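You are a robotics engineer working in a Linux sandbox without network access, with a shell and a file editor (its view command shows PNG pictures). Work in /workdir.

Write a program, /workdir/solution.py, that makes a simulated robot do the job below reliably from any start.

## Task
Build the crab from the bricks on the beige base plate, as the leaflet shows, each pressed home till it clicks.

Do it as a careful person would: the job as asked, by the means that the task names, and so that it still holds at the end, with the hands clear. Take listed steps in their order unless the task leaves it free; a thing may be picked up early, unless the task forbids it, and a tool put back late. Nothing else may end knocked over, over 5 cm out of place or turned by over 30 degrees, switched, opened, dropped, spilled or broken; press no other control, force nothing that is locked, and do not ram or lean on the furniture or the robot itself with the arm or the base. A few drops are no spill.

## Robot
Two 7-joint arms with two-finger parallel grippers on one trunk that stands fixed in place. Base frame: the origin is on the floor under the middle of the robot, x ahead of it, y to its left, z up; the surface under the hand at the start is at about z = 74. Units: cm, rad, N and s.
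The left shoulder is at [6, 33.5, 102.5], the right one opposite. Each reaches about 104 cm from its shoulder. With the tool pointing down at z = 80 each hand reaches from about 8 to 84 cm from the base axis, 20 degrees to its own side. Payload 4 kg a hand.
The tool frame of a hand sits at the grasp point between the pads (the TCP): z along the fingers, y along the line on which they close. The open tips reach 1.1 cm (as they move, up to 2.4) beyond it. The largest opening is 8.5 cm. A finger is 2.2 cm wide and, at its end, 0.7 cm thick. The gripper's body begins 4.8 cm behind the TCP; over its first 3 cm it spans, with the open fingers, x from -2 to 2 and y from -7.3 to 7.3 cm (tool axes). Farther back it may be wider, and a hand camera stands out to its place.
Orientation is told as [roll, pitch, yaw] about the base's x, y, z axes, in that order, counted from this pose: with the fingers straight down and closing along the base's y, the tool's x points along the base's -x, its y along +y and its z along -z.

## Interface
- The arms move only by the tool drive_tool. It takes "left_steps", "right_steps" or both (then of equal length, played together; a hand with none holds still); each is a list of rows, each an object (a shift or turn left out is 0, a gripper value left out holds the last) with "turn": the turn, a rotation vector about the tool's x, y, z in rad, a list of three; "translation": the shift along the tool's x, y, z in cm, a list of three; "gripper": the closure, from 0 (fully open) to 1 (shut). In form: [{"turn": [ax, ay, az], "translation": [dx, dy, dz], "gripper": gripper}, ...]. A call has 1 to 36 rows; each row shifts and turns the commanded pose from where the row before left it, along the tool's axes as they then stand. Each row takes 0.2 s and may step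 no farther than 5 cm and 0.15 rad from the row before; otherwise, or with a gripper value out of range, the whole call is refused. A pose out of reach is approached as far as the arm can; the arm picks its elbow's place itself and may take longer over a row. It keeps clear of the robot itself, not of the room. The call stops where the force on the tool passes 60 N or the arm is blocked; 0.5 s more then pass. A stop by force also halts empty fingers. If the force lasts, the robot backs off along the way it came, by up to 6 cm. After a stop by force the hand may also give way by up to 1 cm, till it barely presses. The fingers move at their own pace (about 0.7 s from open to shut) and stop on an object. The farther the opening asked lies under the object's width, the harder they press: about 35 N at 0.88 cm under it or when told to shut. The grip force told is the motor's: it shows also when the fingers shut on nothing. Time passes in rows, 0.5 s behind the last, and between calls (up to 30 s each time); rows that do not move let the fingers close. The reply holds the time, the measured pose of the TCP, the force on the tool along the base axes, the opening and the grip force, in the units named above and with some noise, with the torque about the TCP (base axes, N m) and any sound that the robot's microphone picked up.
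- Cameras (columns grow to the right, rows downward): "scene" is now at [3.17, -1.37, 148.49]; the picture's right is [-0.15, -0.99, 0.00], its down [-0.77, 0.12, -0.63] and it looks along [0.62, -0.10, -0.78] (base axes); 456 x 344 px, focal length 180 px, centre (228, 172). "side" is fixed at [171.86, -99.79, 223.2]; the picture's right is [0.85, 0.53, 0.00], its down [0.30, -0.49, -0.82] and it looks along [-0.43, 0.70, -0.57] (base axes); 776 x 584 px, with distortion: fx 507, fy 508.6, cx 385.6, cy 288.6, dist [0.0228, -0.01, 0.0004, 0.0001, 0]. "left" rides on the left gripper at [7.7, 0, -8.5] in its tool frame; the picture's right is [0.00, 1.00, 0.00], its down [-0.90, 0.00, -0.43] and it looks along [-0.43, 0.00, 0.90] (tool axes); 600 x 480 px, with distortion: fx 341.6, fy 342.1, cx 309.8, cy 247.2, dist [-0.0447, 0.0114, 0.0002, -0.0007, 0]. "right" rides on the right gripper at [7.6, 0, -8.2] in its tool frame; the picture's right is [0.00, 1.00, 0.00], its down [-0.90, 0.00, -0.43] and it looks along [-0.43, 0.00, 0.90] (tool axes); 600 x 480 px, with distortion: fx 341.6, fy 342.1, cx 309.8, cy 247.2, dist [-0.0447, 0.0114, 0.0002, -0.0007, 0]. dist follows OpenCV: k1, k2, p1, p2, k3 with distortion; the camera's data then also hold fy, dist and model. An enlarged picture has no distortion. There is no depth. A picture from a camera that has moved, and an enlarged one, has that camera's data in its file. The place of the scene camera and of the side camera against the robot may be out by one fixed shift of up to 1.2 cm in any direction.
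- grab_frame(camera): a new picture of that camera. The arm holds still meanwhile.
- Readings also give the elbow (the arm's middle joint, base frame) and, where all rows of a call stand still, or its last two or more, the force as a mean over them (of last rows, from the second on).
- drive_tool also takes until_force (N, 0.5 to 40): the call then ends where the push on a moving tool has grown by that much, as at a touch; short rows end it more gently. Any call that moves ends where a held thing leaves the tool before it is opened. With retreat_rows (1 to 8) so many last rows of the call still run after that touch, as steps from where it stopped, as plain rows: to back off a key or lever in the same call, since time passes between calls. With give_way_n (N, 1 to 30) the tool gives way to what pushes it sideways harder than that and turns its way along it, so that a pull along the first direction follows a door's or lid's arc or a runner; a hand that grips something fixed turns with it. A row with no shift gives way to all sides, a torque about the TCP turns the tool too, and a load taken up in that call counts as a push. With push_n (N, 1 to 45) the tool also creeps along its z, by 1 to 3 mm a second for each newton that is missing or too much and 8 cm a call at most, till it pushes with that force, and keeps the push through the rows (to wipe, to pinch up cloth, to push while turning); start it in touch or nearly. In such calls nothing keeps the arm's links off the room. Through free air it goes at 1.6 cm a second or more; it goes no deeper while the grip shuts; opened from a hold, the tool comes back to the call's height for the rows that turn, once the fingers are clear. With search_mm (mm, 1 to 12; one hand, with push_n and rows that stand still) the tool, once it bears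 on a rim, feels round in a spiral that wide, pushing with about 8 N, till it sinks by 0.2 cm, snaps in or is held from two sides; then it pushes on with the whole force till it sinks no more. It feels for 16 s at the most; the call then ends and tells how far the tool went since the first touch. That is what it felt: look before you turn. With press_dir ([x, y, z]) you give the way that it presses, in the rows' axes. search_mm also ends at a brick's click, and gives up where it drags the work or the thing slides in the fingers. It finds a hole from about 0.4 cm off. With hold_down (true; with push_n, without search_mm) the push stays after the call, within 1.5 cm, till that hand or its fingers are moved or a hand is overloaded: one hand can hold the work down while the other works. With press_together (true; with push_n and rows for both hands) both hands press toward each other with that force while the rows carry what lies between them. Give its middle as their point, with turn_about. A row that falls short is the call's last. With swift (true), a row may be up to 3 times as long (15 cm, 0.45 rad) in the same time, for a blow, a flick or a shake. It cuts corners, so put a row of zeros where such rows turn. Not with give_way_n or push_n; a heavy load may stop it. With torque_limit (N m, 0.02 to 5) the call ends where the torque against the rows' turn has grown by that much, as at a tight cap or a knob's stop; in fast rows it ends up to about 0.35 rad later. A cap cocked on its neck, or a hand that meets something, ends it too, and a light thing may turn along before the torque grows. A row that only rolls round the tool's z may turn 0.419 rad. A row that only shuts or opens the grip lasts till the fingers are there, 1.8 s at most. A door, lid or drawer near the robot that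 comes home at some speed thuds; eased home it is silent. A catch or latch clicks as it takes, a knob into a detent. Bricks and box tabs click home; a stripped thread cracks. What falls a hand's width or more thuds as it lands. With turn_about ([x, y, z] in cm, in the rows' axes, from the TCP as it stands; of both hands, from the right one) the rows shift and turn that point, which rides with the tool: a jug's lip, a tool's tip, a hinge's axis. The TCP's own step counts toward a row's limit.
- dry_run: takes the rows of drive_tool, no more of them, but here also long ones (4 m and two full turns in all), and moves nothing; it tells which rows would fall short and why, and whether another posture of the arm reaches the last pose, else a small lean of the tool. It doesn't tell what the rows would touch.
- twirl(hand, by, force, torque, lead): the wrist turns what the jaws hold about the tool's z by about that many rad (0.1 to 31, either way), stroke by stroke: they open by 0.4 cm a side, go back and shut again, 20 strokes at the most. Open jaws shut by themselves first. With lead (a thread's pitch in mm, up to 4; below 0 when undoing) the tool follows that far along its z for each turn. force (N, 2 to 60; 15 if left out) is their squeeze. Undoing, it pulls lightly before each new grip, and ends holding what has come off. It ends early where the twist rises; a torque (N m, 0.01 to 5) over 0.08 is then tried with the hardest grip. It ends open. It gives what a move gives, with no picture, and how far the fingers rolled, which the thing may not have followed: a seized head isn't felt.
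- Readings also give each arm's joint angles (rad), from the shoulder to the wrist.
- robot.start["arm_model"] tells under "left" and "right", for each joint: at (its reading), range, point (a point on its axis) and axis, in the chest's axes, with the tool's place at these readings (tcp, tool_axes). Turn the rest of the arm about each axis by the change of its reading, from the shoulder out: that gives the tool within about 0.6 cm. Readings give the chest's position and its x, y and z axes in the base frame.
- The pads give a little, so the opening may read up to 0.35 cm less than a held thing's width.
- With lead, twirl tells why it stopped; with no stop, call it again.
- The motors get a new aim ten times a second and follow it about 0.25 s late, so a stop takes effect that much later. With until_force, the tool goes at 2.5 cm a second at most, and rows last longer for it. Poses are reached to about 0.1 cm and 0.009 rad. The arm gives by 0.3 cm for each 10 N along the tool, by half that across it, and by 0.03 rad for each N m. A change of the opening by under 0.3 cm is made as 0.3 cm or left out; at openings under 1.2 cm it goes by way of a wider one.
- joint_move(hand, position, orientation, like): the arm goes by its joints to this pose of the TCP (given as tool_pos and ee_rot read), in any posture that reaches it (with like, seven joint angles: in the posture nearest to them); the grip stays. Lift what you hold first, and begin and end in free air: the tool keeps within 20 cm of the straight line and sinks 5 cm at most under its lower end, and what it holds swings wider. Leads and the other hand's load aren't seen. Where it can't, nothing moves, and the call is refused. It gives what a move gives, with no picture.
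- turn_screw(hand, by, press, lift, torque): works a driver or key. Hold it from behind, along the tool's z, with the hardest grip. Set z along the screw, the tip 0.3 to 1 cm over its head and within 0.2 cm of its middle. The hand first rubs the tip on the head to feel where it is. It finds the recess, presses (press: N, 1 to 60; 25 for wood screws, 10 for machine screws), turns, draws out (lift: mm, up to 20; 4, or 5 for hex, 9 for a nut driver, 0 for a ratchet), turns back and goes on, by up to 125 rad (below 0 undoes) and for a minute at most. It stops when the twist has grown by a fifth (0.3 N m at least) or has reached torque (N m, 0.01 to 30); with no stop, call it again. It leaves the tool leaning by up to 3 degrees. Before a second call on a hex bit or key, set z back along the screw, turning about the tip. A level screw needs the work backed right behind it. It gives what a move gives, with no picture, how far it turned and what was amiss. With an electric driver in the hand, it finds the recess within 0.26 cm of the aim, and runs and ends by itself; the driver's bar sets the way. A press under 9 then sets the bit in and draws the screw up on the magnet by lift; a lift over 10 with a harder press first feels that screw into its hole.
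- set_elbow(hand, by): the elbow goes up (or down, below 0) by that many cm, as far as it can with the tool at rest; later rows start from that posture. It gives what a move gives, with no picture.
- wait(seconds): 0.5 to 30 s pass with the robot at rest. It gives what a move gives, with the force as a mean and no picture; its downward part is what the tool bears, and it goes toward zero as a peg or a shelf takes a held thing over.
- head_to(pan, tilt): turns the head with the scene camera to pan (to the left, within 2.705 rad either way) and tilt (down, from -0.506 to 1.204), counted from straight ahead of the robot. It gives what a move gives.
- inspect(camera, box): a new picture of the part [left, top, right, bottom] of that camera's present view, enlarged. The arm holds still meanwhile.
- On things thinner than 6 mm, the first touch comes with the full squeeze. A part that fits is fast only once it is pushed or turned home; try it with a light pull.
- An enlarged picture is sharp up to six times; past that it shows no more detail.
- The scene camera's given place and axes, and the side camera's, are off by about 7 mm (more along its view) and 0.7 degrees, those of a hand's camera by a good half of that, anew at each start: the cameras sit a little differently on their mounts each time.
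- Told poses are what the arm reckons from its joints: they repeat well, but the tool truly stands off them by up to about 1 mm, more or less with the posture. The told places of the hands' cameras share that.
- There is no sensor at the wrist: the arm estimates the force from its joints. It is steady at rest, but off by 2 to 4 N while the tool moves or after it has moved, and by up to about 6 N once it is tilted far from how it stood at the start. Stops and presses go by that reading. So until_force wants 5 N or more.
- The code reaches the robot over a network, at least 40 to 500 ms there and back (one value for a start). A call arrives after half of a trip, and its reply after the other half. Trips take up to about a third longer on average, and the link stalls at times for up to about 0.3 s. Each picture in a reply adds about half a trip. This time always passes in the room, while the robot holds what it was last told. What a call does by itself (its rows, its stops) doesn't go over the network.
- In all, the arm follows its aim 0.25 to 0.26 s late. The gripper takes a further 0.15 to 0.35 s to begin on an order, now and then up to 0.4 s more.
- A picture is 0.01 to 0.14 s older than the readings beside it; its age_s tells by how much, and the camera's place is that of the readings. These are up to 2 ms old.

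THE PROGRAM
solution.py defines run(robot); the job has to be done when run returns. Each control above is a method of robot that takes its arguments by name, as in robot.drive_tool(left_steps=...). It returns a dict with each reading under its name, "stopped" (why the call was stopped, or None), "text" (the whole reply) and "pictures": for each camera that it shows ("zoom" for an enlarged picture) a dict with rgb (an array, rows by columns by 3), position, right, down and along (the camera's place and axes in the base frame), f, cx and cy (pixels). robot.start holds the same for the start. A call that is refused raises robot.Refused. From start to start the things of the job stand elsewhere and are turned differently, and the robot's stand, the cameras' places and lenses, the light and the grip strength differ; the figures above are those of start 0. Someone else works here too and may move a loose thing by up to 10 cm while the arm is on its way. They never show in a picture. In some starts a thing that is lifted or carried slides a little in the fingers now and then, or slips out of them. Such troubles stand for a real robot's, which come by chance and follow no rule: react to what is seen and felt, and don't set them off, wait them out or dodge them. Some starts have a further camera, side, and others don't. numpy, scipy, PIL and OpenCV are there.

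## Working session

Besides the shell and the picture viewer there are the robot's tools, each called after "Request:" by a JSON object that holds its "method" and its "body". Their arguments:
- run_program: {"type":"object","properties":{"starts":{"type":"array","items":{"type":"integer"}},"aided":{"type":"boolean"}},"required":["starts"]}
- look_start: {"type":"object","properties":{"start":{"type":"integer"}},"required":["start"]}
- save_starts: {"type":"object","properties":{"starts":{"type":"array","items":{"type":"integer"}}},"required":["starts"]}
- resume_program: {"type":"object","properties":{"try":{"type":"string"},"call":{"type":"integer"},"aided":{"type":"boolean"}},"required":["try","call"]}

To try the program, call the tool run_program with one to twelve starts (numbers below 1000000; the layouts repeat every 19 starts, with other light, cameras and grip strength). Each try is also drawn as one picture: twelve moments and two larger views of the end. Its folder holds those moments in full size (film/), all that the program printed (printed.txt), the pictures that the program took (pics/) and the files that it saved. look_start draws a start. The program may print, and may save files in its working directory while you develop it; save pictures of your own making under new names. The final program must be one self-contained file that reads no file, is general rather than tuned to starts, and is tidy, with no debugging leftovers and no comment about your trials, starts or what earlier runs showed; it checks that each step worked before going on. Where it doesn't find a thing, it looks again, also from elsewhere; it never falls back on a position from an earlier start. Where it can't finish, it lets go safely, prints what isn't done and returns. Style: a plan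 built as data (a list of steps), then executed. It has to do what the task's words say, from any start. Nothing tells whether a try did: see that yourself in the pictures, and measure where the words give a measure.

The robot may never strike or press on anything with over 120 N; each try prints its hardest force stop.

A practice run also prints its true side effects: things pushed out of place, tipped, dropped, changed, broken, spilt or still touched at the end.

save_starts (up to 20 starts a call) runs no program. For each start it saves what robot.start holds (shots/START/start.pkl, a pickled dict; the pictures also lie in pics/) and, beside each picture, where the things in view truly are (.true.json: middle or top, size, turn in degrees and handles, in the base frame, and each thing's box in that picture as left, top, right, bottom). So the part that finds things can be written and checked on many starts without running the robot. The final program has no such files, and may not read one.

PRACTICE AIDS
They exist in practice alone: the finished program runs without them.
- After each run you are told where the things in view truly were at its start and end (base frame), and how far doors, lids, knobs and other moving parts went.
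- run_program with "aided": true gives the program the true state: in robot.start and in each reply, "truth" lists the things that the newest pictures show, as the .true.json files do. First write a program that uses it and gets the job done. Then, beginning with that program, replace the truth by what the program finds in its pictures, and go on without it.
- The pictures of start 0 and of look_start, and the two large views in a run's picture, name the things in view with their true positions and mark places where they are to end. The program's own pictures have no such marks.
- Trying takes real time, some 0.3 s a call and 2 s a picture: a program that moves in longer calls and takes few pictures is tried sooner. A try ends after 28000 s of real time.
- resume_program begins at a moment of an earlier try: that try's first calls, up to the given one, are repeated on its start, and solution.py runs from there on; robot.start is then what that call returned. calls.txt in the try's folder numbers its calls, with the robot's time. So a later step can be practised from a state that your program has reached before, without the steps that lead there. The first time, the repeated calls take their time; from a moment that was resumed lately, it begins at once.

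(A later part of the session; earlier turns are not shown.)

```bash
cd /workdir && cat src/1_model.py src/3_hand.py
```

```text
"""Builds the brick crab on the beige base plate, step by step as the leaflet shows.

The hand cameras find the bricks by colour and measure them by fitting their edges. The arm
nearer to the plate builds; the other one fetches the bricks that the first cannot reach.
Lengths are in cm, angles in rad, forces in N; a pose is a 4 x 4 matrix in the base frame.
"""
import contextlib
import itertools
from collections import namedtuple

import cv2
import numpy as np
from scipy.optimize import least_squares
from scipy.spatial import ConvexHull
from scipy.spatial.transform import Rotation

# ------------------------------------------------------------------ geometry

UP = np.array([0.0, 0.0, 1.0])


def pose(position=(0, 0, 0), rotation=np.eye(3)):
    T = np.eye(4)
    T[:3, :3], T[:3, 3] = rotation, position
    return T


def turn(vector):
    return Rotation.from_rotvec(vector).as_matrix()


def turn_vector(rotation):
    return Rotation.from_matrix(rotation).as_rotvec()


def flat(x, y, z, yaw):
    return pose((x, y, z), turn((0, 0, yaw)))


def yaw_of(T):
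    return np.arctan2(T[1, 0], T[0, 0])


def tilt_of(T):
    return np.arccos(np.clip(T[2, 2], -1, 1))


def wrap(angle, period=2 * np.pi):
    return (angle + period / 2) % period - period / 2


def apply(T, points):
    return np.asarray(points) @ T[:3, :3].T + T[:3, 3]


def shifted(T, vector):
    return pose(T[:3, 3] + vector, T[:3, :3])


def at_height(T, z):
    return shifted(T, (z - T[2, 3]) * UP)


def nudged(T, step):
    """T after a shift step[:3] and a turn step[3:] about its own origin, along the base axes."""
    return pose(T[:3, 3] + step[:3], turn(step[3:]) @ T[:3, :3])


def step_between(A, B):
    return np.r_[B[:3, 3] - A[:3, 3], turn_vector(B[:3, :3] @ A[:3, :3].T)]


def apart(A, B):
    return np.linalg.norm(A[:2, 3] - B[:2, 3])


# ------------------------------------------------------------------ the bricks

PITCH, BRICK_H, PLATE_H, TOE_H, PLAY = 1.6, 1.92, 0.64, 0.64, 0.02
STUD_H, STUD_R, BORE_R, TUBE_R, WALL = 0.42, 0.465, 0.29, 0.66, 0.31
OTHER, TABLE, RED, ORANGE, BEIGE, WHITE, BLACK, UNSEEN = range(8)


class Shape:
    """A convex body with hollow studs on top and tubes below, its origin in the middle of its underside."""

    def __init__(self, corners, studs, tubes=()):
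        self.corners = np.array(corners, float)
        self.size = self.corners.max(axis=0) + STUD_H * UP
        self.radius = np.linalg.norm(self.corners[:, :2], axis=1).max()
        self.studs = np.array([(x, y, self.size[2]) for x, y in studs])
        ring = np.array([(np.cos(a), np.sin(a), 0) for a in np.arange(16) * np.pi / 8])
        self.outer = np.vstack([self.corners] + [stud + STUD_R * ring[::2] for stud in self.studs])
        self.outer = self.outer[ConvexHull(self.outer).vertices]
        self.hull = hull = ConvexHull(self.corners)
        self.planes = np.unique(hull.equations.round(6), axis=0)
        # Samples along all edges: point, direction, and the normals of the two faces that meet.
        samples = []
        for i, face in enumerate(hull.simplices):
            for k, j in enumerate(hull.neighbors[i]):
                normals = hull.equations[[i, j], :3]
                if i < j and normals[0] @ normals[1] < 0.9999:
                    a, b = self.corners[np.delete(face, k)]
                    length = np.linalg.norm(b - a)
                    count = max(1, int(length / 0.15))
                    samples += [(a + (b - a) * (n + 0.5) / count, (b - a) / length, *normals) for n in range(count)]
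        self.body_samples = len(samples)
        samples += [(point - WALL * (a + b + UP), tangent, -UP, -(a + b + UP)) for point, tangent, a, b in samples[::2]
                    if point[2] < 0.01 and abs(point @ tangent) < self.size @ abs(tangent) - WALL]
        circles = [(stud, UP, STUD_R, BORE_R) for stud in self.studs]
        circles += [((x, y, 0), -UP, TUBE_R, STUD_R) for x, y in tubes]
        samples += [(centre + radius * out, np.cross(UP, out), face, side * out)
                    for centre, face, *radii in circles for radius, side in zip(radii, (1, -1)) for out in ring]
        self.points, self.tangents, self.face1, self.face2 = np.array(samples).transpose(1, 0, 2)

    def skin(self, random, count):
        """Points strewn over the body's faces, with their normals and the area that each stands for."""
        triangles = self.corners[self.hull.simplices]
        areas = np.linalg.norm(np.cross(*(triangles[:, 1:] - triangles[:, :1]).transpose(1, 0, 2)), axis=1) / 2
        faces = np.searchsorted(np.cumsum(areas), (np.arange(count) + 0.5) / count * areas.sum())
        points = (random.dirichlet((1, 1, 1), count)[..., None] * triangles[faces]).sum(axis=1)
        return points, self.hull.equations[faces, :3], np.full(count, areas.sum() / count)


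def block(nx, ny, height=BRICK_H, sloped=False):
    """A brick of nx by ny studs; a sloped one falls toward +x and keeps one row of studs."""
    hx, hy = nx * PITCH / 2 - PLAY, ny * PITCH / 2 - PLAY
    top = [(PITCH - nx * PITCH / 2, height), (hx, TOE_H)] if sloped else [(hx, height)]
    side = [(-hx, 0), (-hx, height), *top, (hx, 0)]
    studs = [((i - (nx - 1) / 2) * PITCH, (j - (ny - 1) / 2) * PITCH)
             for i in range(1 if sloped else nx) for j in range(ny)]
    tubes = [((i - nx / 2) * PITCH, (j - ny / 2) * PITCH)
             for i in range(1, nx) for j in range(1, ny) if height == BRICK_H]
    return Shape([(x, y, z) for x, z in side for y in (-hy, hy)], studs, tubes)


def cylinder():
    """A round brick, less what its rounded rims take off its contour."""
    r, angles = PITCH / 2 - 2 * PLAY, np.arange(64) * np.pi / 32
    return Shape([(r * np.cos(a), r * np.sin(a), z) for a in angles for z in (2 * PLAY, BRICK_H)], [(0, 0)])


# period: the least turn about z after which the brick looks the same; hold: where along x it is gripped.
Kind = namedtuple('Kind', 'name colour shape period hold')
PLATE = Kind('beige base plate', BEIGE, block(12, 10, PLATE_H), np.pi, 0)
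HAND_OVER = Kind('place for handing over', TABLE, block(6, 6), np.pi, 0)
WHITE_2X4 = Kind('white 2x4 brick', WHITE, block(4, 2), np.pi, 0)
WHITE_2X2 = Kind('white 2x2 brick', WHITE, block(2, 2), np.pi / 2, 0)
ORANGE_2X4 = Kind('orange 2x4 brick', ORANGE, block(4, 2), np.pi, 0)
ORANGE_SLOPE = Kind('orange 2x2 sloped brick', ORANGE, block(2, 2, sloped=True), 2 * np.pi, -0.3)
RED_2X4 = Kind('red 2x4 brick', RED, block(4, 2), np.pi, 0)
RED_2X6 = Kind('red 2x6 brick', RED, block(6, 2), np.pi, 0)
RED_LONG_SLOPE = Kind('red 2x3 sloped brick', RED, block(3, 2, sloped=True), 2 * np.pi, -0.6)
RED_WIDE_SLOPE = Kind('red 2x4 sloped brick', RED, block(2, 4, sloped=True), 2 * np.pi, -0.25)
BLACK_ROUND = Kind('black round brick', BLACK, cylinder(), np.pi / 6, 0)
KINDS = [WHITE_2X4, WHITE_2X2, ORANGE_2X4, ORANGE_SLOPE, RED_2X4, RED_2X6, RED_LONG_SLOPE, RED_WIDE_SLOPE, BLACK_ROUND]

# ------------------------------------------------------------------ the plan

# Columns count from the left and rows from the front of the leaflet's view from above. facing is
# the way a brick's x points. A brick that goes right beside a neighbour is held by its studs.
Step = namedtuple('Step', 'number kind columns rows layer facing by_studs', defaults=[False])
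RIGHT, BACK, LEFT, FRONT = 0, np.pi / 2, np.pi, -np.pi / 2
PLAN = [
    Step(2, WHITE_2X4, (4, 7), (8, 9), 0, RIGHT),
    Step(2, WHITE_2X4, (4, 7), (4, 5), 0, RIGHT),
    Step(3, RED_LONG_SLOPE, (1, 3), (8, 9), 0, LEFT),
    Step(3, RED_LONG_SLOPE, (1, 3), (4, 5), 0, LEFT),
    Step(4, RED_LONG_SLOPE, (8, 10), (8, 9), 0, RIGHT),
    Step(4, RED_LONG_SLOPE, (8, 10), (4, 5), 0, RIGHT),
    Step(5, ORANGE_2X4, (2, 3), (0, 3), 0, BACK),
    Step(5, ORANGE_2X4, (8, 9), (0, 3), 0, BACK),
    Step(6, ORANGE_SLOPE, (2, 3), (0, 1), 1, FRONT),
    Step(6, ORANGE_SLOPE, (8, 9), (0, 1), 1, FRONT),
    Step(7, RED_2X6, (5, 6), (4, 9), 1, BACK),
    Step(8, RED_2X6, (3, 4), (4, 9), 1, BACK, by_studs=True),
    Step(8, RED_2X6, (7, 8), (4, 9), 1, BACK, by_studs=True),
    Step(9, RED_2X4, (5, 6), (6, 9), 2, BACK),
    Step(10, RED_WIDE_SLOPE, (3, 4), (6, 9), 2, LEFT),
    Step(10, RED_WIDE_SLOPE, (7, 8), (6, 9), 2, RIGHT),
    Step(11, WHITE_2X2, (3, 4), (4, 5), 2, BACK),
    Step(11, WHITE_2X2, (7, 8), (4, 5), 2, BACK),
    Step(12, BLACK_ROUND, (4, 4), (4, 4), 3, BACK),
    Step(12, BLACK_ROUND, (7, 7), (4, 4), 3, BACK),
]


def seat_of(step):
    """The pose of a step's brick on the plate."""
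    return flat((np.mean(step.columns) - 5.5) * PITCH, (np.mean(step.rows) - 4.5) * PITCH,
                PLATE_H + step.layer * BRICK_H, step.facing)


def studs_apart(step, other):
    """By how many columns, and by how many rows, two bricks are apart; under 1 where they overlap."""
    return [max(a[0] - b[1], b[0] - a[1]) for a, b in ((step.columns, other.columns), (step.rows, other.rows))]


def is_topmost(step, plan):
    return all(other.layer <= step.layer or max(studs_apart(step, other)) > 0 for other in plan)


def open_side(step, built):
    """The way (plate axes) that leads off the bricks which the step's brick will touch sideways."""
    way = np.zeros(3)
    for other in (s for s in built if s.layer == step.layer):
        gaps = studs_apart(step, other)
        for axis in (0, 1):
            if gaps[axis] == 1 and gaps[1 - axis] < 1:
                way[axis] = np.sign((seat_of(step) - seat_of(other))[axis, 3])
    return way


# ------------------------------------------------------------------ the arms

FINGERS_DOWN = pose(rotation=np.diag([-1.0, 1.0, -1.0]))
MAX_WIDTH = 8.5
WRIST_LENGTH, ARM_LENGTH = 31.0, 72.6
REST_PLACE = np.array([50.0, 36.0])                         # of a hand that waits: ahead, and to its own side
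USUAL_JOINTS = [-0.3, 0.55, -0.9, 1.45, 0.45, 1.35, 2.5]    # the elbow out, the wrist near its stop


def tip_length(width):
    """How far the fingertips reach beyond the TCP at this opening."""
    return np.sqrt(5.715 ** 2 - (width / 2 - 0.55) ** 2) - 3.34


def hand_hulls(width, margin=0.0):
    """Convex pieces (tool axes) that enclose the pads, the links and the palm."""
    tip, half = tip_length(width), width / 2
    pad = [(half - margin, tip + margin / 2), (half + 0.75 + margin, tip + margin / 2),
           (half + 1.5 + margin, tip - 1.2), (half + 2.0 + margin, tip - 3.9), (half - margin, tip - 3.9)]
    links = [(half + 0.3 - margin, tip - 3.7), (half + 2.3 + margin, tip - 3.7), (half + 4.2 + margin, tip - 4.0),
             (half / 2 + 5.3 + margin, -8), (1.2 - margin, -8), (min(half, 1.6) - margin, -5.2)]
    hulls = [[(x, side * y, z) for x in (-depth - margin / 2, depth + margin / 2) for y, z in outline]
             for side in (1, -1) for outline, depth in ((pad, 1.1), (links, 1.45))]
    return hulls + [[(x, y, z) for x in (-2, 2) for y in (-4, 4) for z in (-4.8, -8)]]


def upright(x, y, z, yaw):
    """The pose of a tool that points straight down; at yaw 0 its camera is on the robot's side."""
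    return flat(x, y, z, yaw) @ FINGERS_DOWN


class Hand:
    def __init__(self, robot, name):
        self.robot, self.name, self.side = robot, name, 1 if name == 'left' else -1
        self.readings = robot.start
        self.shoulder = np.add(robot.start['chest position'], robot.start['arm_model'][name]['point'][1])
        self.aim = self.tool
        self.correction, self.table = np.eye(4), TABLE_HEIGHT
        picture = robot.grab_frame(camera=name)['pictures'][name]
        axes = np.array([picture['right'], picture['down'], picture['along']]).T
        self.mount = np.linalg.inv(self.tool) @ pose(picture['position'], Rotation.from_matrix(axes).as_matrix())
        self.box = [0, 0, *picture['rgb'].shape[1::-1]]
        self.calibrated = self.parked = False
        self.clicks = 0     # of bricks going home, less the pops of bricks coming loose
        self.idle_force = self.force
        if self.readings[name + '_joint angles'][6] < 0:
            self.settle()

    @property
    def tool(self):
        rotation = Rotation.from_euler('xyz', self.readings[self.name + '_ee_rot']).as_matrix()
        return pose(self.readings[self.name + '_tool_pos'], rotation) @ FINGERS_DOWN

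    @property
    def width(self):
        return self.readings[self.name + '_width']

    @property
    def force(self):
        return np.array(self.readings[self.name + '_wrist_force'])

    @property
    def fell_short(self):
        return 'out of reach' in self.readings['text']

    def outward(self, position):
        way = np.r_[position[:2] - self.shoulder[:2], 0]
        return way / np.linalg.norm(way)

    def bearing(self, position):
        way = self.outward(position)
        return np.arctan2(way[1], way[0])

    def winding(self, T):
        """How far the wrist is turned away from its stop at the tool pose T."""
        return (self.side * (yaw_of(T @ FINGERS_DOWN) - self.bearing(T[:3, 3])) + 0.35) % (2 * np.pi) - 0.35

    def slack(self, T):
        """By how much the arm could stretch farther at the tool pose T."""
        return ARM_LENGTH - np.linalg.norm(T[:3, 3] - WRIST_LENGTH * T[:3, 2] - self.shoulder)

    def reaches(self, T):
        """Whether the tool pose T is clear of the other hand, and within the arm's length and its wrist's ranges."""
        if np.linalg.norm(T[:2, 3] - REST_PLACE * (1, -self.side)) < 24:
            return False
        out = self.outward(T[:3, 3])
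        leans_out, leans_across = T[:3, 2] @ out, self.side * T[:3, 2] @ np.cross(out, UP)
        return self.slack(T) > 0 and 0.1 < self.winding(T) < 5.6 and -0.35 < leans_out < 0.7 and leans_across > -0.62

    def stands_at(self, T):
        return np.linalg.norm(step_between(self.tool, T) * (1, 1, 1, 10, 10, 10)) < 2

    def facing_out(self, x, y, z, lean=0.0, winding=0.4):
        """An easy tool pose with the camera toward the shoulder and the fingers leant outward."""
        T = upright(x, y, z, self.bearing(np.array([x, y])) + self.side * winding)
        return nudged(T, np.r_[0, 0, 0, lean * np.cross(self.outward(T[:3, 3]), UP)])

    def call(self, control, **arguments):
        """Works a control of the robot, and listens meanwhile."""
        reply = control(**arguments)
        heard = str(reply.get('heard', ''))
        self.clicks += heard.count('click') - heard.count('pop')
        return reply

    def drive(self, rows, **options):
        """Runs rows; True unless the call was stopped."""
        self.parked = False
        for first in range(0, len(rows), 36):
            steps = {self.name + '_steps': rows[first:first + 36]}
            self.readings = self.call(self.robot.drive_tool, **steps, **options)
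            if self.readings['stopped'] or self.fell_short:
                self.aim = self.tool
                return not self.readings['stopped']
        return True

    def settle(self):
        """Rises and takes the arm's usual posture, from which the wrist has its whole turn before it."""
        self.move(at_height(self.aim, max(self.aim[2, 3], self.table + 20)))
        with contextlib.suppress(self.robot.Refused):
            self.readings = self.call(self.robot.joint_move, hand=self.name, position=[50, 24 * self.side, 102],
                                      orientation=[0, 0, 0], like=USUAL_JOINTS)
        self.aim = self.tool

    def line(self, A, B, pace):
        """Tool poses from A to B; the wrist turns the way that does not pass its stop."""
        yaws = [self.bearing(T[:3, 3]) + self.side * self.winding(T) for T in (A, B)]
        leans = [turn_vector(T[:3, :3] @ upright(0, 0, 0, yaw)[:3, :3].T) for T, yaw in zip((A, B), yaws)]
        count = int(max(np.linalg.norm(B[:3, 3] - A[:3, 3]) / pace,
                        (abs(yaws[1] - yaws[0]) + np.linalg.norm(leans[1] - leans[0])) / 0.14)) + 1
        return [nudged(upright(*state[:4]), np.r_[0, 0, 0, state[4:]]) for state in
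                np.linspace(np.r_[A[:3, 3], yaws[0], leans[0]], np.r_[B[:3, 3], yaws[1], leans[1]], count + 1)[1:]]

    def move(self, *stages, width=None, pace=4.0, rest=0, **options):
        """Goes through the stages: tool poses, or openings to wait for. width is taken on the way."""
        rows = []
        for stage in stages:
            if np.isscalar(stage):
                rows.append({'gripper': closure(stage)})
                continue
            for T in self.line(self.aim, stage, pace):
                step = np.linalg.inv(self.aim) @ T
                rows.append({'translation': step[:3, 3].tolist(), 'turn': turn_vector(step[:3, :3]).tolist()})
                self.aim = T
        if width is not None:
            rows[0]['gripper'] = closure(width)
        return self.drive(rows + [{}] * rest, **options)

    def aim_for(self, goal):
        """The aim that brings the tool to a goal nearby, allowing for how far it now stands off its aim."""
        step = step_between(self.tool, goal)
        return nudged(self.aim, np.r_[step[:3], step[3:] * (np.linalg.norm(step[3:]) > 0.006)])

    def feel(self, goal, beyond, force=5.0):
        """Comes straight down on the goal and at most this far beyond it; True if it met something."""
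        aim, self.idle_force = self.aim_for(goal), self.force
        over, end = at_height(aim, self.aim[2, 3] - 0.1), shifted(aim, -beyond * UP)
        return not self.move(over, end, pace=0.35, until_force=force)

    def loaded(self, aim, depth, sag=0.39):
        """The aim lowered against a support, and drawn back by as much as the arm then sags and leans outward."""
        out = self.outward(aim[:3, 3])
        return nudged(aim, -depth * np.r_[UP + sag * out, 0.012 * np.cross(out, UP)])

    def push(self, limit, travel=1.0):
        """Pushes down till a brick clicks or the force or the travel is reached; then eases off."""
        stand, clicks = self.tool, self.clicks
        for _ in range(9):
            force, drift = self.force - self.idle_force, step_between(stand, self.tool)
            if self.clicks > clicks or force[2] > limit - 3 or -drift[2] > travel:
                break
            steer = np.r_[0.01 * force[:2] - 0.4 * drift[:2], 0, -0.5 * drift[3:5], 0]
            deeper = self.loaded(nudged(self.aim, steer), min((limit - force[2]) / 14, 0.7))
            if not self.move(deeper, pace=0.4, rest=2):
                break
        self.move(at_height(stand, self.tool[2, 3] - 0.1), pace=1.5)

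    def look(self):
        picture = self.call(self.robot.inspect, camera=self.name, box=self.box)['pictures']['zoom']
        return View(picture, self.mount, self.correction, hand_hulls(self.width, 0.12 if self.calibrated else 0.6))


def closure(width):
    return float(np.clip(1 - width / MAX_WIDTH, 0, 1))
```

```bash
cd /workdir && cat src/4_scene.py src/5_grips.py; cat dev/_edge.py dev/shim.py
```

```text
# ------------------------------------------------------------------ what is where

MAP_CELL = 0.5


def gap(points, thing):
    """The least distance from the points to the box about a thing; below 0 inside it."""
    half = thing.kind.shape.size * (1, 1, 0.5)
    outside = abs(apply(np.linalg.inv(thing.pose), points) - half[2] * UP) - half
    return (np.linalg.norm(np.maximum(outside, 0), axis=1) + np.minimum(outside.max(axis=1), 0)).min()


def footprint(thing, margin=0.0):
    """Points all over the ground that a thing covers."""
    xs, ys = (np.linspace(-h, h, int(2 * h) + 2) for h in thing.kind.shape.size[:2] + margin)
    return apply(thing.pose, [(x, y, 0) for x in xs for y in ys])


def map_cells(points):
    return (np.asarray(points)[..., :2] - AREA_LOW) / MAP_CELL


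def map_spots(mask):
    return AREA_LOW + MAP_CELL * np.argwhere(mask)[:, ::-1]


def look_up(grid, points):
    cells = np.clip(np.rint(map_cells(points)).astype(int), 0, np.array(grid.shape[::-1]) - 1)
    return grid[cells[..., 1], cells[..., 0]]


def room_about(mask):
    return np.minimum(distances_to(mask) * MAP_CELL, 20)


def is_gone(view, brick):
    """Whether a view shows most of a brick's place, and bare table there."""
    suits, unseen = suitability(view, [brick])
    return suits < -0.2 and unseen < 0.6


class Scene:
    """What the cameras have shown so far: the work, the loose bricks and the bare table."""

    def __init__(self, work=None):
        self.work, self.built, self.bricks = work, [], []
        self.work_lost = False      # it may have turned by any angle
        self.searched = []          # places where a stray was not
        # Maps: table seen bare, places under known things, all within the table's edges, and all that is no obstacle.
        self.bare, self.known, self.top, self.table = np.zeros((4, *(AREA_SIZE[::-1] / MAP_CELL).astype(int)), bool)
        self.to_low = self.to_tall = room_about(self.table)

    def parts(self):
        return alone(PLATE) + [Thing(step.kind, seat_of(step)) for step in self.built]

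    def work_things(self):
        return [] if self.work is None else placed(self.parts(), self.work)

    def things(self):
        return self.work_things() + self.bricks

    def bricks_of(self, kind):
        return [brick for brick in self.bricks if brick.kind is kind]

    def forget(self, place, but=()):
        self.bricks = [brick for brick in self.bricks if apart(brick.pose, place) > 1 or any(brick is b for b in but)]

    def update(self, view, z, held=()):
        """Takes in a view; returns the things that it showed."""
        seen, twist = [], np.pi if self.work_lost and self.built else 0.6 + self.work_lost
        work = find_work(view, self.parts(), z, self.work, held, twist)
        if work is not None and view.shows(apply(work, PLATE.shape.studs)).mean() > (0.7 if self.work_lost else 0.4):
            self.work, self.work_lost = work, False
            seen.append(Thing(PLATE, work))
        self.chart_table(view, z, self.work_things() if seen else [])
        found = [brick for brick in find_bricks(view, z, [*self.work_things(), *held])
                 if look_up(self.top, brick.pose[:3, 3])]
        kept = [brick for brick in self.bricks
                if all(gap(footprint(brick) + UP, new) > 0 for new in found) and not is_gone(view, brick)]
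        self.bricks = kept + found
        self.chart_table(view, z, found)
        return seen + found

    def chart_table(self, view, z, things):
        """Whatever amid the table top is neither table nor a known thing counts as an obstacle."""
        chart = Chart(view, z, AREA_LOW, AREA_SIZE, MAP_CELL)
        self.bare |= opened(chart.labels == TABLE, 3)
        for thing in things:
            self.known |= grown(filled(chart.cells(thing), self.known.shape), 1)
        if self.bare.any():
            index = cv2.connectedComponents((self.bare | self.known).astype(np.uint8))[1]
            largest = self.bare & (index == np.bincount(index[self.bare]).argmax())
            self.top = filled(np.argwhere(largest)[:, ::-1], index.shape)
            self.table = self.top & (self.bare | self.known)
            obstacles = self.top & ~self.table
            self.to_low, self.to_tall = room_about(opened(obstacles, 5)), room_about(opened(obstacles, 15))

    def clearance(self, points, z, but=None):
        """How near these points of a hand come to anything on the table."""
        gaps = [gap(points, thing) for thing in self.things()
                if thing is not but and np.linalg.norm(thing.pose[:2, 3] - points[0, :2]) < 30]
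        low_points = points[points[:, 2] < z + 3]
        return min(*gaps, look_up(self.to_tall, points).min(), look_up(self.to_low, low_points).min(initial=9))

    def free_room(self, things):
        """For each map cell: how far it lies from these things, obstacles and the table's edge."""
        taken = ~cv2.morphologyEx(self.table.astype(np.uint8), cv2.MORPH_CLOSE, np.ones((5, 5))).astype(bool)
        for thing in things:
            taken |= filled(map_cells(footprint(thing)), taken.shape)
        return room_about(taken)

    def odd_place(self, views, colour, z):
        """Where the views show most of a colour that no known thing accounts for; None if there is no such place."""
        marks = [(unexplained(view, colour, self.things()) > 0.9).astype(np.uint8) for view in views]
        votes = sum(Chart(view, z + 1, AREA_LOW, AREA_SIZE, MAP_CELL, mark).labels == 1
                    for view, mark in zip(views, marks))
        votes = cv2.blur((votes * self.table).astype(np.float32), (5, 5))
        spots = [spot for spot in map_spots(votes > 0.15)
                 if all(np.linalg.norm(spot - old[:2]) > 4 for old in self.searched)]
        return np.r_[spots[look_up(votes, spots).argmax()], z] if spots else None

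    def top_along(self, A, B, margin):
        """The height of the tallest thing that a hand passes within a margin between two poses."""
        path = np.linspace(A[:3, 3], B[:3, 3], 30)
        return max((thing.pose[2, 3] + thing.kind.shape.size[2] for thing in self.things()
                    if gap(np.c_[path[:, :2], np.full(30, thing.pose[2, 3])], thing) < margin), default=-np.inf)


def calibrate(views, work, z):
    """The camera's true pose on its mount; None if the views show too little.

    A camera that sits nearer or farther than told shows things at another size, so that is tried out first.
    """
    def sightings(correction):
        for view in views:
            view.correct(correction)
        return [Scene(work).update(view, z) for view in views]

    def evidence(correction):
        return sum(fit([view], alone(kind), T, level(0.1, 0.1, 0.005, 0.01)).evidence
                   for view, seen in zip(views, sightings(correction)) for kind, T in seen)

    best = max((pose((0, 0, depth)) for depth in np.linspace(-1.75, 1.75, 6)), key=evidence)
    for _ in range(6):
        last, best = best, reconcile(views, sightings(best), z)
        if best is None or np.linalg.norm((best - last)[:3, 3]) < 0.05:
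            break
    return best


def reconcile(views, sightings, z):
    """The camera's pose on its mount with which all views agree best on where the things that they showed stand."""
    things, marks = [], []
    for view, seen in zip(views, sightings):
        for thing in seen:
            shape, others = thing.kind.shape, [other for other in seen if other is not thing]
            T = fit([view], alone(thing.kind), thing.pose, level(1, 0.5, 0.02, 0.1), blockers=others).pose
            same = [i for i, other in enumerate(things) if other.kind is thing.kind and apart(other.pose, T) < 2.5]
            index = same[0] if same else len(things)
            if index == len(things):
                things.append(Thing(thing.kind, T))
            twist = yaw_of(things[index].pose) - yaw_of(T)
            T = T @ flat(0, 0, 0, twist if thing.kind is BLACK_ROUND else twist - wrap(twist, thing.kind.period))
            points = np.vstack([shape.outer[::1 + len(shape.outer) // 8], shape.studs[::3]])
            points = points[view.shows(apply(T, points))]
            marks.append((view, index, points, view.project(apply(T, points))[0]))
    counts = np.bincount([index for _, index, _, _ in marks], minlength=1)
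    if sum(len(points) for _, index, points, _ in marks if counts[index] > 1) < 60:
        return None

    def misfit(x):
        correction, places = nudged(np.eye(4), x[:6]), x[6:].reshape(-1, 3)
        poses = [flat(px, py, z, yaw) for px, py, yaw in places]
        errors = [view.project(apply(poses[index], points), view.told @ correction)[0] - uv
                  for view, index, points, uv in marks]
        return np.r_[np.concatenate(errors).ravel(), x[:3] / 0.5, x[3:6] / 0.007]

    guess = np.concatenate([np.zeros(6)] + [np.r_[T[:2, 3], yaw_of(T)] for _, T in things])
    return nudged(np.eye(4), least_squares(misfit, guess, loss='soft_l1', x_scale='jac').x[:6])
# ------------------------------------------------------------------ gripping

TIP_HEIGHT = 0.7      # of the fingertips over the underside of a gripped brick
FINGER_PLAY = 1.3     # by which the open fingers are wider than what they are to grip
GRIP_WIDTH = MAX_WIDTH - FINGER_PLAY   # the most that is gripped
STUD_SPAN = PITCH + 2 * STUD_R         # across two rows of studs
LOOK_BACK = 9.0       # how far a hand stands off a brick to look at it
LEANS = (-0.62, 1.2)  # how far a hand can lean over the table; above 0 its camera is on the upper side

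# tool: the hand's pose; brick: the brick's pose that goes with it; width: of what is gripped.
Grip = namedtuple('Grip', 'tool brick width')


def hand_points(width):
    """Points (tool axes) on the parts of a hand that may meet something beside a brick."""
    tip, half = tip_length(width), width / 2
    corners = np.array([(0, 0), (0.75, 0), (1.4, -1.2), (1.9, -3.5), (4.0, -4.0)]) + (half, tip)
    outline = np.vstack([np.linspace(a, b, 4) for a, b in zip(corners, corners[1:])])
    fingers = [(x, side * y, z) for x in (-1.1, 0, 1.1) for side in (1, -1) for y, z in outline]
    camera = [(x, y, -6.5) for x in (5, 8, 11) for y in (-2.5, 0, 2.5)]
    body = [(x, y, z) for z, r in ((-4.8, 2), (-8, 4), (-12, 4.6), (-16, 4.6)) for x in (-r, r) for y in (-3, 0, 3)]
    return np.array(fingers + camera + body)


def hold_pose(kind, spin, slide=0.0):
    """The tool's pose in a brick's axes, and the width that it grips."""
    width = 2 * kind.shape.size[int(abs(np.cos(spin)) > 0.5)]
    return upright(kind.hold + slide, 0, TIP_HEIGHT + tip_length(width), spin), width


def stud_hold_pose(spin):
    """The same for a grip on the studs."""
    return upright(0, 0, BRICK_H + tip_length(STUD_SPAN) - 0.08, spin), STUD_SPAN


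def press_places(kind):
    """Where the shut fingertips press a brick (its axes): over its middle first, then toward either end.

    A sloped brick has no studs over its middle, so the fingertips bear on it with their edge.
    """
    x, _, top = kind.shape.size
    if kind is RED_LONG_SLOPE:
        return np.array([(1.1, 0, BRICK_H - 0.33), (1.8, 0, BRICK_H - 0.61), (-1.4, 0, top)])
    if kind.hold:
        return np.array([(0.92, 0, BRICK_H), (1.5, 0, BRICK_H - 0.32), (-0.4, 0, top)])
    return np.array([(side * max(x - PITCH, 0), 0, top) for side in (0, 1, -1)])


def likenesses(brick):
    """The poses at which a brick looks just as it lies."""
    return [brick.pose @ flat(0, 0, 0, yaw) for yaw in np.arange(0, 2 * np.pi - 0.01, brick.kind.period)]


def nearest_likeness(brick, T):
    """That pose of the brick whose heading is nearest to T's."""
    if brick.kind is BLACK_ROUND:
        return brick.pose @ flat(0, 0, 0, yaw_of(T) - yaw_of(brick.pose))
    return min(likenesses(brick), key=lambda like: abs(wrap(yaw_of(like) - yaw_of(T))))


def lies_on(brick, seat):
    """Whether a brick is in its seat or rests on the studs right over it."""
    offset = step_between(shifted(seat, STUD_H / 2 * UP), nearest_likeness(brick, seat))
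    return (abs(offset) < (0.4, 0.4, STUD_H, 0.08, 0.08, 0.1)).all()


def backed(tool, by):
    return tool @ pose((0, 0, -by))


def leaned(hand, grip):
    """The grip with the fingers leant outward as far as the arm needs to reach it; None if it cannot."""
    tip = tip_length(grip.width)
    point, axis = apply(grip.tool, (0, 0, tip)), np.cross(hand.outward(grip.tool[:3, 3]), UP)
    for lean in np.arange(0, 0.7, 0.02):
        rotation = turn(lean * axis) @ grip.tool[:3, :3]
        dip = ((grip.width + FINGER_PLAY) / 2 + 0.75) * abs(rotation[2, 1]) + 1.1 * abs(rotation[2, 0])
        tool = backed(pose(point + max(0, hand.table + dip + 0.1 - point[2]) * UP, rotation), tip)
        if min(hand.slack(tool), hand.slack(backed(tool, LOOK_BACK))) > 0:
            return grip._replace(tool=tool) if hand.reaches(tool) else None
    return None


def resting(held):
    """The best way to set a held brick down: what is then left to do, and the tool's pose over the spot.

    The brick goes upright if the hand can lean far enough for it to fall that way; otherwise it is
    stood on a side, from where one or two more grips right it.
    """
    shape, options = held.kind.shape, []
    # Each way to lie: the brick's axis that points up, the work left, and how far it may fall into place.
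    ways = [(UP, 0, 0.8 * np.arctan(shape.size[:2] @ abs(held.pose[1, 1::-1]))), (-UP, 6, 0.8)]
    ways += [(sign * np.eye(3)[axis], 2 + 2 * (2 * shape.size[1 - axis] > GRIP_WIDTH) + 0.1 * shape.size[axis], 0.1)
             for axis, sign in ((0, 1), (0, -1), (1, 1), (1, -1)) if not (held.kind.hold and (axis, sign) == (0, -1))]
    for up, work, may_fall in ways:
        x, y, z = held.pose[:3, :3] @ up
        fall = np.clip(np.arctan2(x, -z), *LEANS) - np.arctan2(x, -z)
        rotation = Rotation.align_vectors([UP], [up])[0].as_matrix() @ held.pose[:3, :3].T @ turn((0, fall, 0))
        options.append((work + abs(fall) + 7 * (abs(fall) > may_fall) + 20 * (abs(y) > 0.7), pose(rotation=rotation)))
    work, tool = min(options, key=lambda option: option[0])
    middle, points = apply(tool @ held.pose, shape.size * UP / 2), apply(tool @ held.pose, shape.outer)
    return work, shifted(tool, -np.r_[middle[:2], points[:, 2].min()])


def righting_grips(brick):
    """Grips on a brick in any attitude, with costs: low if they hold well and then leave the brick upright."""
    kind, shape, T = brick.kind, brick.kind.shape, brick.pose
    if kind is BLACK_ROUND:
        T = T @ flat(0, 0, 0, np.arctan2(-T[2, 0], T[2, 1]))
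    if not kind.hold and kind is not BLACK_ROUND and tilt_of(T) < 0.3:
        for hold, width in map(stud_hold_pose, (0, np.pi)):
            yield 0.6, Grip(T @ hold, T, width)
    skin, normals, areas = shape.skin(np.random.default_rng(0), 800)
    for axis, sign, lean in itertools.product(range(3), (1, -1), (LEANS[0], -0.4, 0, 0.3)):
        y, width = sign * T[:3, axis], shape.size[axis] * (2 if axis < 2 else 1)
        if abs(y[2]) > 0.65 or width > GRIP_WIDTH:
            continue
        x = np.cross(UP, y) / np.linalg.norm(y[:2])
        centred = pose(apply(T, shape.size * UP / 2), np.c_[x, y, np.cross(x, y)] @ turn((0, lean, 0)))
        for aside, depth in itertools.product((-2.4, -1.2, -0.6, 0, 0.6, 1.2, 2.4), (-1.0, -0.4, 0.2, 0.8)):
            tool = centred @ pose((aside, 0, depth - tip_length(width)))
            held = Thing(kind, np.linalg.inv(tool) @ T)
            points = apply(held.pose, skin)
            under_pad = (abs(points[:, 0]) < 1.0) & (points[:, 2] < tip_length(width) - 0.1)
            hold = min(areas[under_pad & (side * normals[:, axis] > 0.85)].sum() for side in (1, -1))
            if hold > 0.6:
                work, rest = resting(held)
                if apply(rest, hand_points(width + FINGER_PLAY))[:, 2].min() > 0.2:
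                    awkward = 0.5 * abs(lean) + abs(y[2]) + 0.3 * (1 + rest[2, 2]) + 0.15 * abs(aside) + (axis == 2)
                    yield work + awkward - 0.5 * min(hold, 2.5), Grip(tool, T, width)

# ---- practice hook: draws the work over the table's edge now and then; the program has to bring it back
def HOOK(job):
    job.persist(job.get_ready)
    for i,step in enumerate(PLAN):
        if i in (3,9,13,19):
            work=job.scene.work
            front=apply(work,PLATE.shape.corners)[:,0].min()
            log('!! EDGE from',fmt(work))
            job.persist(job.drag_plate,shifted(work,(45.6-front,0,0)))
            log('!! EDGE at',fmt(job.scene.work))
        job.persist(job.build,step)
        if i in (3,9,13,19): log('!! EDGE then',fmt(job.scene.work))
    job.persist(job.look_at_work)
    log('!! LOOSE',job.loose_bricks())
# ---- development shim
import pickle, time, traceback, functools, copyreg, os
T0=time.time()
def log(*a):
    with open('log.txt','a') as f: print(*a,file=f)
def fmt(T): return '(%.2f %.2f %.2f y%.1f t%.1f)'%(*T[:3,3],np.degrees(yaw_of(T)),np.degrees(np.arccos(min(1,abs(T[2,2])))))
def show(a):
    if isinstance(a,Hand): return a.name
    if isinstance(a,Thing): return a.kind.name+fmt(a.pose)
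    if isinstance(a,Step): return 'step%d[%d]'%(a.number,PLAN.index(a))
    if isinstance(a,Grip): return 'grip'+fmt(a.tool)+'w%.2f'%a.width
    if isinstance(a,Kind): return a.name
    if isinstance(a,np.ndarray) and a.shape==(4,4): return fmt(a)
    if isinstance(a,np.ndarray): return str(a.round(3))
    if isinstance(a,(tuple,list)): return '['+','.join(show(x) for x in a[:4])+']' if len(a)<9 else '[%d]'%len(a)
    if isinstance(a,float): return '%.2f'%a
    if isinstance(a,View): return 'view#%s'%getattr(a,'call','')
    return str(a)[:40]
class Spy:
    def __init__(s,r): s._r=r; s.n=0; s.start=r.start; s.Refused=r.Refused; s.truth=None
    def __getattr__(s,k):
        def call(**a):
            r=getattr(s._r,k)(**a); s.n+=1
            if r.get('truth'): s.truth=r['truth']
            if k!='drive_tool' and r.get('heard'): log('    OTHER',k,s.n,'heard:',r['heard'])
            if k=='drive_tool':
                n='left' if 'left_steps' in a else 'right'
                ex=[l[:100] for l in r['text'].split('\n') if not l.startswith(('left_','right_','chest','head','clock','stopped in row','left j','right j'))]+([r['stopped'][:18]] if 'left the' in (r['stopped'] or '') else [])
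                log('    .%d %.0f'%(s.n,r['clock']),n[0],len(a[n+'_steps']),r[n+'_tool_pos'],r[n+'_ee_rot'],'F',r[n+'_wrist_force'],'w',r[n+'_width'],r[n+'_gripper_force'],(r['stopped'] or '').split('hand): ')[-1][:28],*ex)
            return r
        return call
def traced(cls,*names):
    for name in names:
        def wrap_(f,name=name):
            @functools.wraps(f)
            def g(self,*a,**k):
                log('>',name,*map(show,a),*[q+'='+show(v) for q,v in k.items()],'#%d %.0fs'%(SPY.n,time.time()-T0))
                r=f(self,*a,**k)
                if r is not None: log('<',name,show(r))
                return r
            return g
        if hasattr(cls,name): setattr(cls,name,wrap_(getattr(cls,name)))
traced(Job,'survey','tune','look_at_work','drag_plate','pick','shift_grip_to_studs','put_down','set_aside','take','lower_to_seat','find_studs','press','recover','stand_back','righting_grip','search_for','shows_built','touch_down','grip_in_place','press_again')
_fit=fit; VERB=[False]
def fit(view,parts,T,*a,**k):
    r=_fit(view,parts,T,*a,**k)
    if VERB[0]: log('  fit',parts[0].kind.name,fmt(r.pose),'d',step_between(T,r.pose).round(3),'o%.2f e%.0f'%(r.outline,r.evidence))
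    return r
def verbose(cls,*names):
    for name in names:
        def wrap_(f):
            def g(self,*a,**k):
                VERB[0]=True
                try: return f(self,*a,**k)
                finally: VERB[0]=False
            return g
        if hasattr(cls,name): setattr(cls,name,wrap_(getattr(cls,name)))
verbose(Job,'sight','stand_back')
_look=Hand.look
def look_(self):
    v=_look(self); v.call=SPY.n
    with open('views.txt','a') as f: print(repr((SPY.n,self.name,self.width,float(self.table),self.mount.round(5).tolist(),self.correction.round(5).tolist(),len(JOB.scene.built),None if JOB.scene.work is None else JOB.scene.work.round(5).tolist(),None if JOB.held is None else (JOB.held[0].name,JOB.held[1].round(5).tolist()))),file=f)
    return v
Hand.look=look_
_update=Scene.update
def update_(self,view,*a,**k):
    r=_update(self,view,*a,**k); (self is JOB.scene) and log('  saw #%d'%view.call,len(r),'of',len(self.bricks),'plate '+fmt(self.work) if any(t.kind is PLATE for t in r) else ''); return r
Scene.update=update_
_cal=reconcile
def reconcile(*a):
    r=_cal(*a); log('  calibration',None if r is None else step_between(np.eye(4),r).round(4),'table',a[2]); return r
ALLK={k.name:k for k in KINDS+[PLATE,HAND_OVER]}
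def pack(o):
    if isinstance(o,Thing): return ('T',o.kind.name,o.pose)
    if isinstance(o,Step): return ('S',PLAN.index(o))
    if isinstance(o,list): return [pack(x) for x in o]
    return o
def unpack(o):
    if isinstance(o,tuple) and o and o[0]=='T': return Thing(ALLK[o[1]],o[2])
    if isinstance(o,tuple) and o and o[0]=='S': return PLAN[o[1]]
    if isinstance(o,list): return [unpack(x) for x in o]
    return o
def save_state(job):
    st=dict(hands=[{k:v for k,v in h.__dict__.items() if k!='robot'} for h in job.hands],scene={k:pack(v) for k,v in job.scene.__dict__.items()},
            job={k:pack(v) for k,v in job.__dict__.items() if k not in('hands','scene','builder','holder') and not callable(v)},holder=job.holder and job.hands.index(job.holder),builder=job.hands.index(job.builder))
    import gzip; pickle.dump(st,gzip.open('state_%d.pkl'%SPY.n,'wb')); log('== state',SPY.n,'built',len(job.scene.built))
_rec=Job.recover
def rec_(self,*a):
    save_state(self); return _rec(self,*a)
Job.recover=rec_
_fs=find_stray
def find_stray(*a):
    r=_fs(*a); log('  stray',show(r),r and r.pose[2,:3].round(2)); return r
_lay=Job.lay_out
def lay_(self,*a):
    save_state(self); return _lay(self,*a)
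Job.lay_out=lay_
_init=Job.__init__
def init_(self,robot):
    global JOB
    JOB=self
    if not RESUME:
        _init(self,robot)
        if HOOK: self.carry_out=lambda plan: HOOK(self)
        return
    import gzip,base64,io
    st=pickle.load(gzip.open(io.BytesIO(base64.b64decode(RESUME))))
    self.hands=[]
    for d in st['hands']:
        h=Hand.__new__(Hand); h.__dict__.update(d); h.robot=robot; h.__dict__.setdefault('clicks',0); self.hands.append(h)
    self.scene=Scene(); self.scene.__dict__.update({k:unpack(v) for k,v in st['scene'].items()})
    if 'top' not in st['scene']: self.scene.top=self.scene.table.copy()
    self.__dict__.update({k:unpack(v) for k,v in st['job'].items()}); self.builder=self.hands[st['builder']]
    self.holder=None if st.get('holder') is None else self.hands[st['holder']]; self.__dict__.setdefault('strays',[]); self.__dict__.setdefault('setbacks',0); self.__dict__.setdefault('random',np.random.default_rng(0))
    self.get_ready=lambda:None
    self.carry_out=lambda plan: HOOK(self) if HOOK else [self.persist(self.build,st) for st in plan[len(self.scene.built):STOP]]
Job.__init__=init_
_run=run; RESUME=None; HOOK=None; STOP=None; N0=0
_print=print
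def print(*a,**k):
    _print(*a,**k)
    if 'file' not in k: log('!!',*a)
def run(robot):
    global SPY
    SPY=Spy(robot); SPY.n=N0
    try: _run(SPY)
    except Exception: log(traceback.format_exc())
    log('end #%d %.0fs real, cpu %.0f'%(SPY.n,time.time()-T0,time.process_time()))
_wind=Job.wind_up
def wind_(self):
    if SPY.truth and not getattr(self,'dumped',0):
        self.dumped=1; seen={}
        for t in SPY.truth: log('  TRUE',t['name'],t.get('centre'),t.get('yaw'),t.get('tilt'),t.get('foot_top_z'))
    return _wind(self)
Job.wind_up=wind_
```

```bash
cd /workdir && ls runs | tail -30; cat dev/S; dev/S 120 140 runs/041_start306 | cut -c1-220
```

```text
037_start106
037_start107
037_start108
037_start109
037_start110
037_start111
038_start112
038_start113
038_start114
038_start115
038_start116
038_start117
039_start300
039_start301
039_start302
039_start303
039_start304
039_start305
040_start306
040_start307
040_start308
040_start309
040_start310
040_start311
041_start118
041_start119
041_start120
041_start121
041_start306
041_start310
#!/bin/bash
# short log: S [from_call] [to_call] [run]
R=${3:-$(ls -d /workdir/runs/* | tail -1)}
python - "$R" "${1:-0}" "${2:-99999}" <<'P'
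import sys,re
n=0
for l in open(sys.argv[1]+'/log.txt'):
    m=re.match(r'    \.(\d+)',l) or re.search(r'#(\d+)',l)
    if m: n=int(m.group(1))
    if int(sys.argv[2])<=n<=int(sys.argv[3]) and not l.startswith(('> look_closely','< look_at','> sight','> check_seat')):
        l=l.replace(' brick','').replace('the force on the tool change','touch').replace(', ',' ').replace('    .','.').replace('[ ','[')
        l=re.sub(r'(?<![\d])0\.(\d)',r'.\1',re.sub(r' +',' ',l))
        print(l.rstrip()[:170])
P
.120 304 r 24 [70.12 -11.11 77.95] [.004 .0 -2.162] F [-1.8 -1.2 3.9] w 3.15 42.7
 fit red 2x3 sloped (70.47 -10.74 74.91 y56.2 t.4) d [.002 .001 .001 0. 0. 0. ] o.63 e43
 fit red 2x3 sloped (70.47 -10.72 74.93 y56.3 t.7) d [.01 .016 .018 .007 -.003 .002] o.65 e45
 fit beige base plate (62.06 -11.87 73.99 y-123.3 t.1) d [.054 -.307 -.01 -.001 -0. .007] o.81 e594
< find_studs True
.122 306 r 4 [70.11 -11.09 77.94] [.011 -.002 -2.163] F [-.8 -1.2 11.9] w 3.15 42.7
.123 308 r 4 [70.11 -11.15 77.65] [.002 .001 -2.164] F [3.4 .1 15.2] w 3.15 42.7 heard: click
.124 308 r 1 [70.05 -11.16 77.66] [.002 .001 -2.164] F [.9 -.2 2.4] w 3.15 42.6
> stand_back step3[2] #124 541s
.125 310 r 3 [70.07 -11.16 80.1] [.007 .002 -2.163] F [.1 1.1 .1] w 4.03 .0
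.126 311 r 4 [70.06 -11.1 82.65] [.007 .002 -2.164] F [.9 -.4 -.1] w 6.05 .1
 fit beige base plate (61.96 -11.88 74.00 y-123.4 t.1) d [-.105 -.009 -.008 -0. -.002 -.001] o.68 e1219
 fit beige base plate (61.96 -11.88 74.00 y-123.4 t.1) d [0. 0. 0. 0. -0. -0.] o.68 e1220
 fit red 2x3 sloped (70.37 -10.74 74.69 y56.5 t.6) d [-.006 -.016 .037 -.01 -.003 -.003] o.70 e62
< stand_back [-.017 -.003 .037 -.008 .007 -.003]
!! EDGE from (61.96 -11.88 74.00 y-123.4 t.1)
> drag_plate (57.54 -11.88 74.00 y-123.4 t.1) #127 545s
> look_at_work #127 545s
.128 313 r 4 [60.25 -14.45 88.04] [.003 .0 -2.133] F [.1 .3 .6] w 8.53 .0
 saw #129 1 of 18 plate (61.94 -11.80 74.03 y-123.4 t.1)
.130 316 r 4 [61.88 -11.82 78.44] [.007 .004 -2.152] F [-.3 -.2 2.2] w 4.12 .1
.131 318 r 7 [61.91 -11.82 77.22] [.005 .003 -2.152] F [-.6 .8 1.3] w 4.16 .1 touch heard: pop
.132 322 r 9 [57.75 -11.83 77.26] [.004 .005 -2.155] F [.4 .3 8.4] w 3.89 .8
.133 323 r 2 [57.56 -11.94 79.58] [.007 .007 -2.156] F [.1 1.6 .7] w 4.12 .2
> look_at_work #133 558s
.134 325 r 4 [60.22 -14.28 88.06] [-.003 .002 -2.179] F [-.4 .3 -2.2] w 8.53 .0
 saw #135 1 of 18 plate (58.05 -11.89 74.02 y-126.2 t.1)
!! EDGE at (58.05 -11.89 74.02 y-126.2 t.1)
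== state 135 built 3
> drag_plate (61.05 -11.89 74.02 y-126.2 t.1) #135 561s
> look_at_work #135 561s
.136 327 r 2 [56.47 -14.44 88.03] [-.004 .0 -2.133] F [1.2 2.1 -.8] w 8.53 .1
 saw #137 1 of 18 plate (58.06 -11.90 74.02 y-126.2 t.1)
.138 330 r 4 [58.0 -11.93 78.45] [.0 .0 -2.197] F [.3 .7 1.3] w 4.12 .0
.139 332 r 7 [58.08 -11.88 77.23] [.0 .0 -2.197] F [-.1 -1.3 1.5] w 4.12 .1 touch
.140 334 r 6 [61.12 -11.77 77.21] [.0 .002 -2.197] F [-2.0 -.3 9.4] w 4.12 1.7
```

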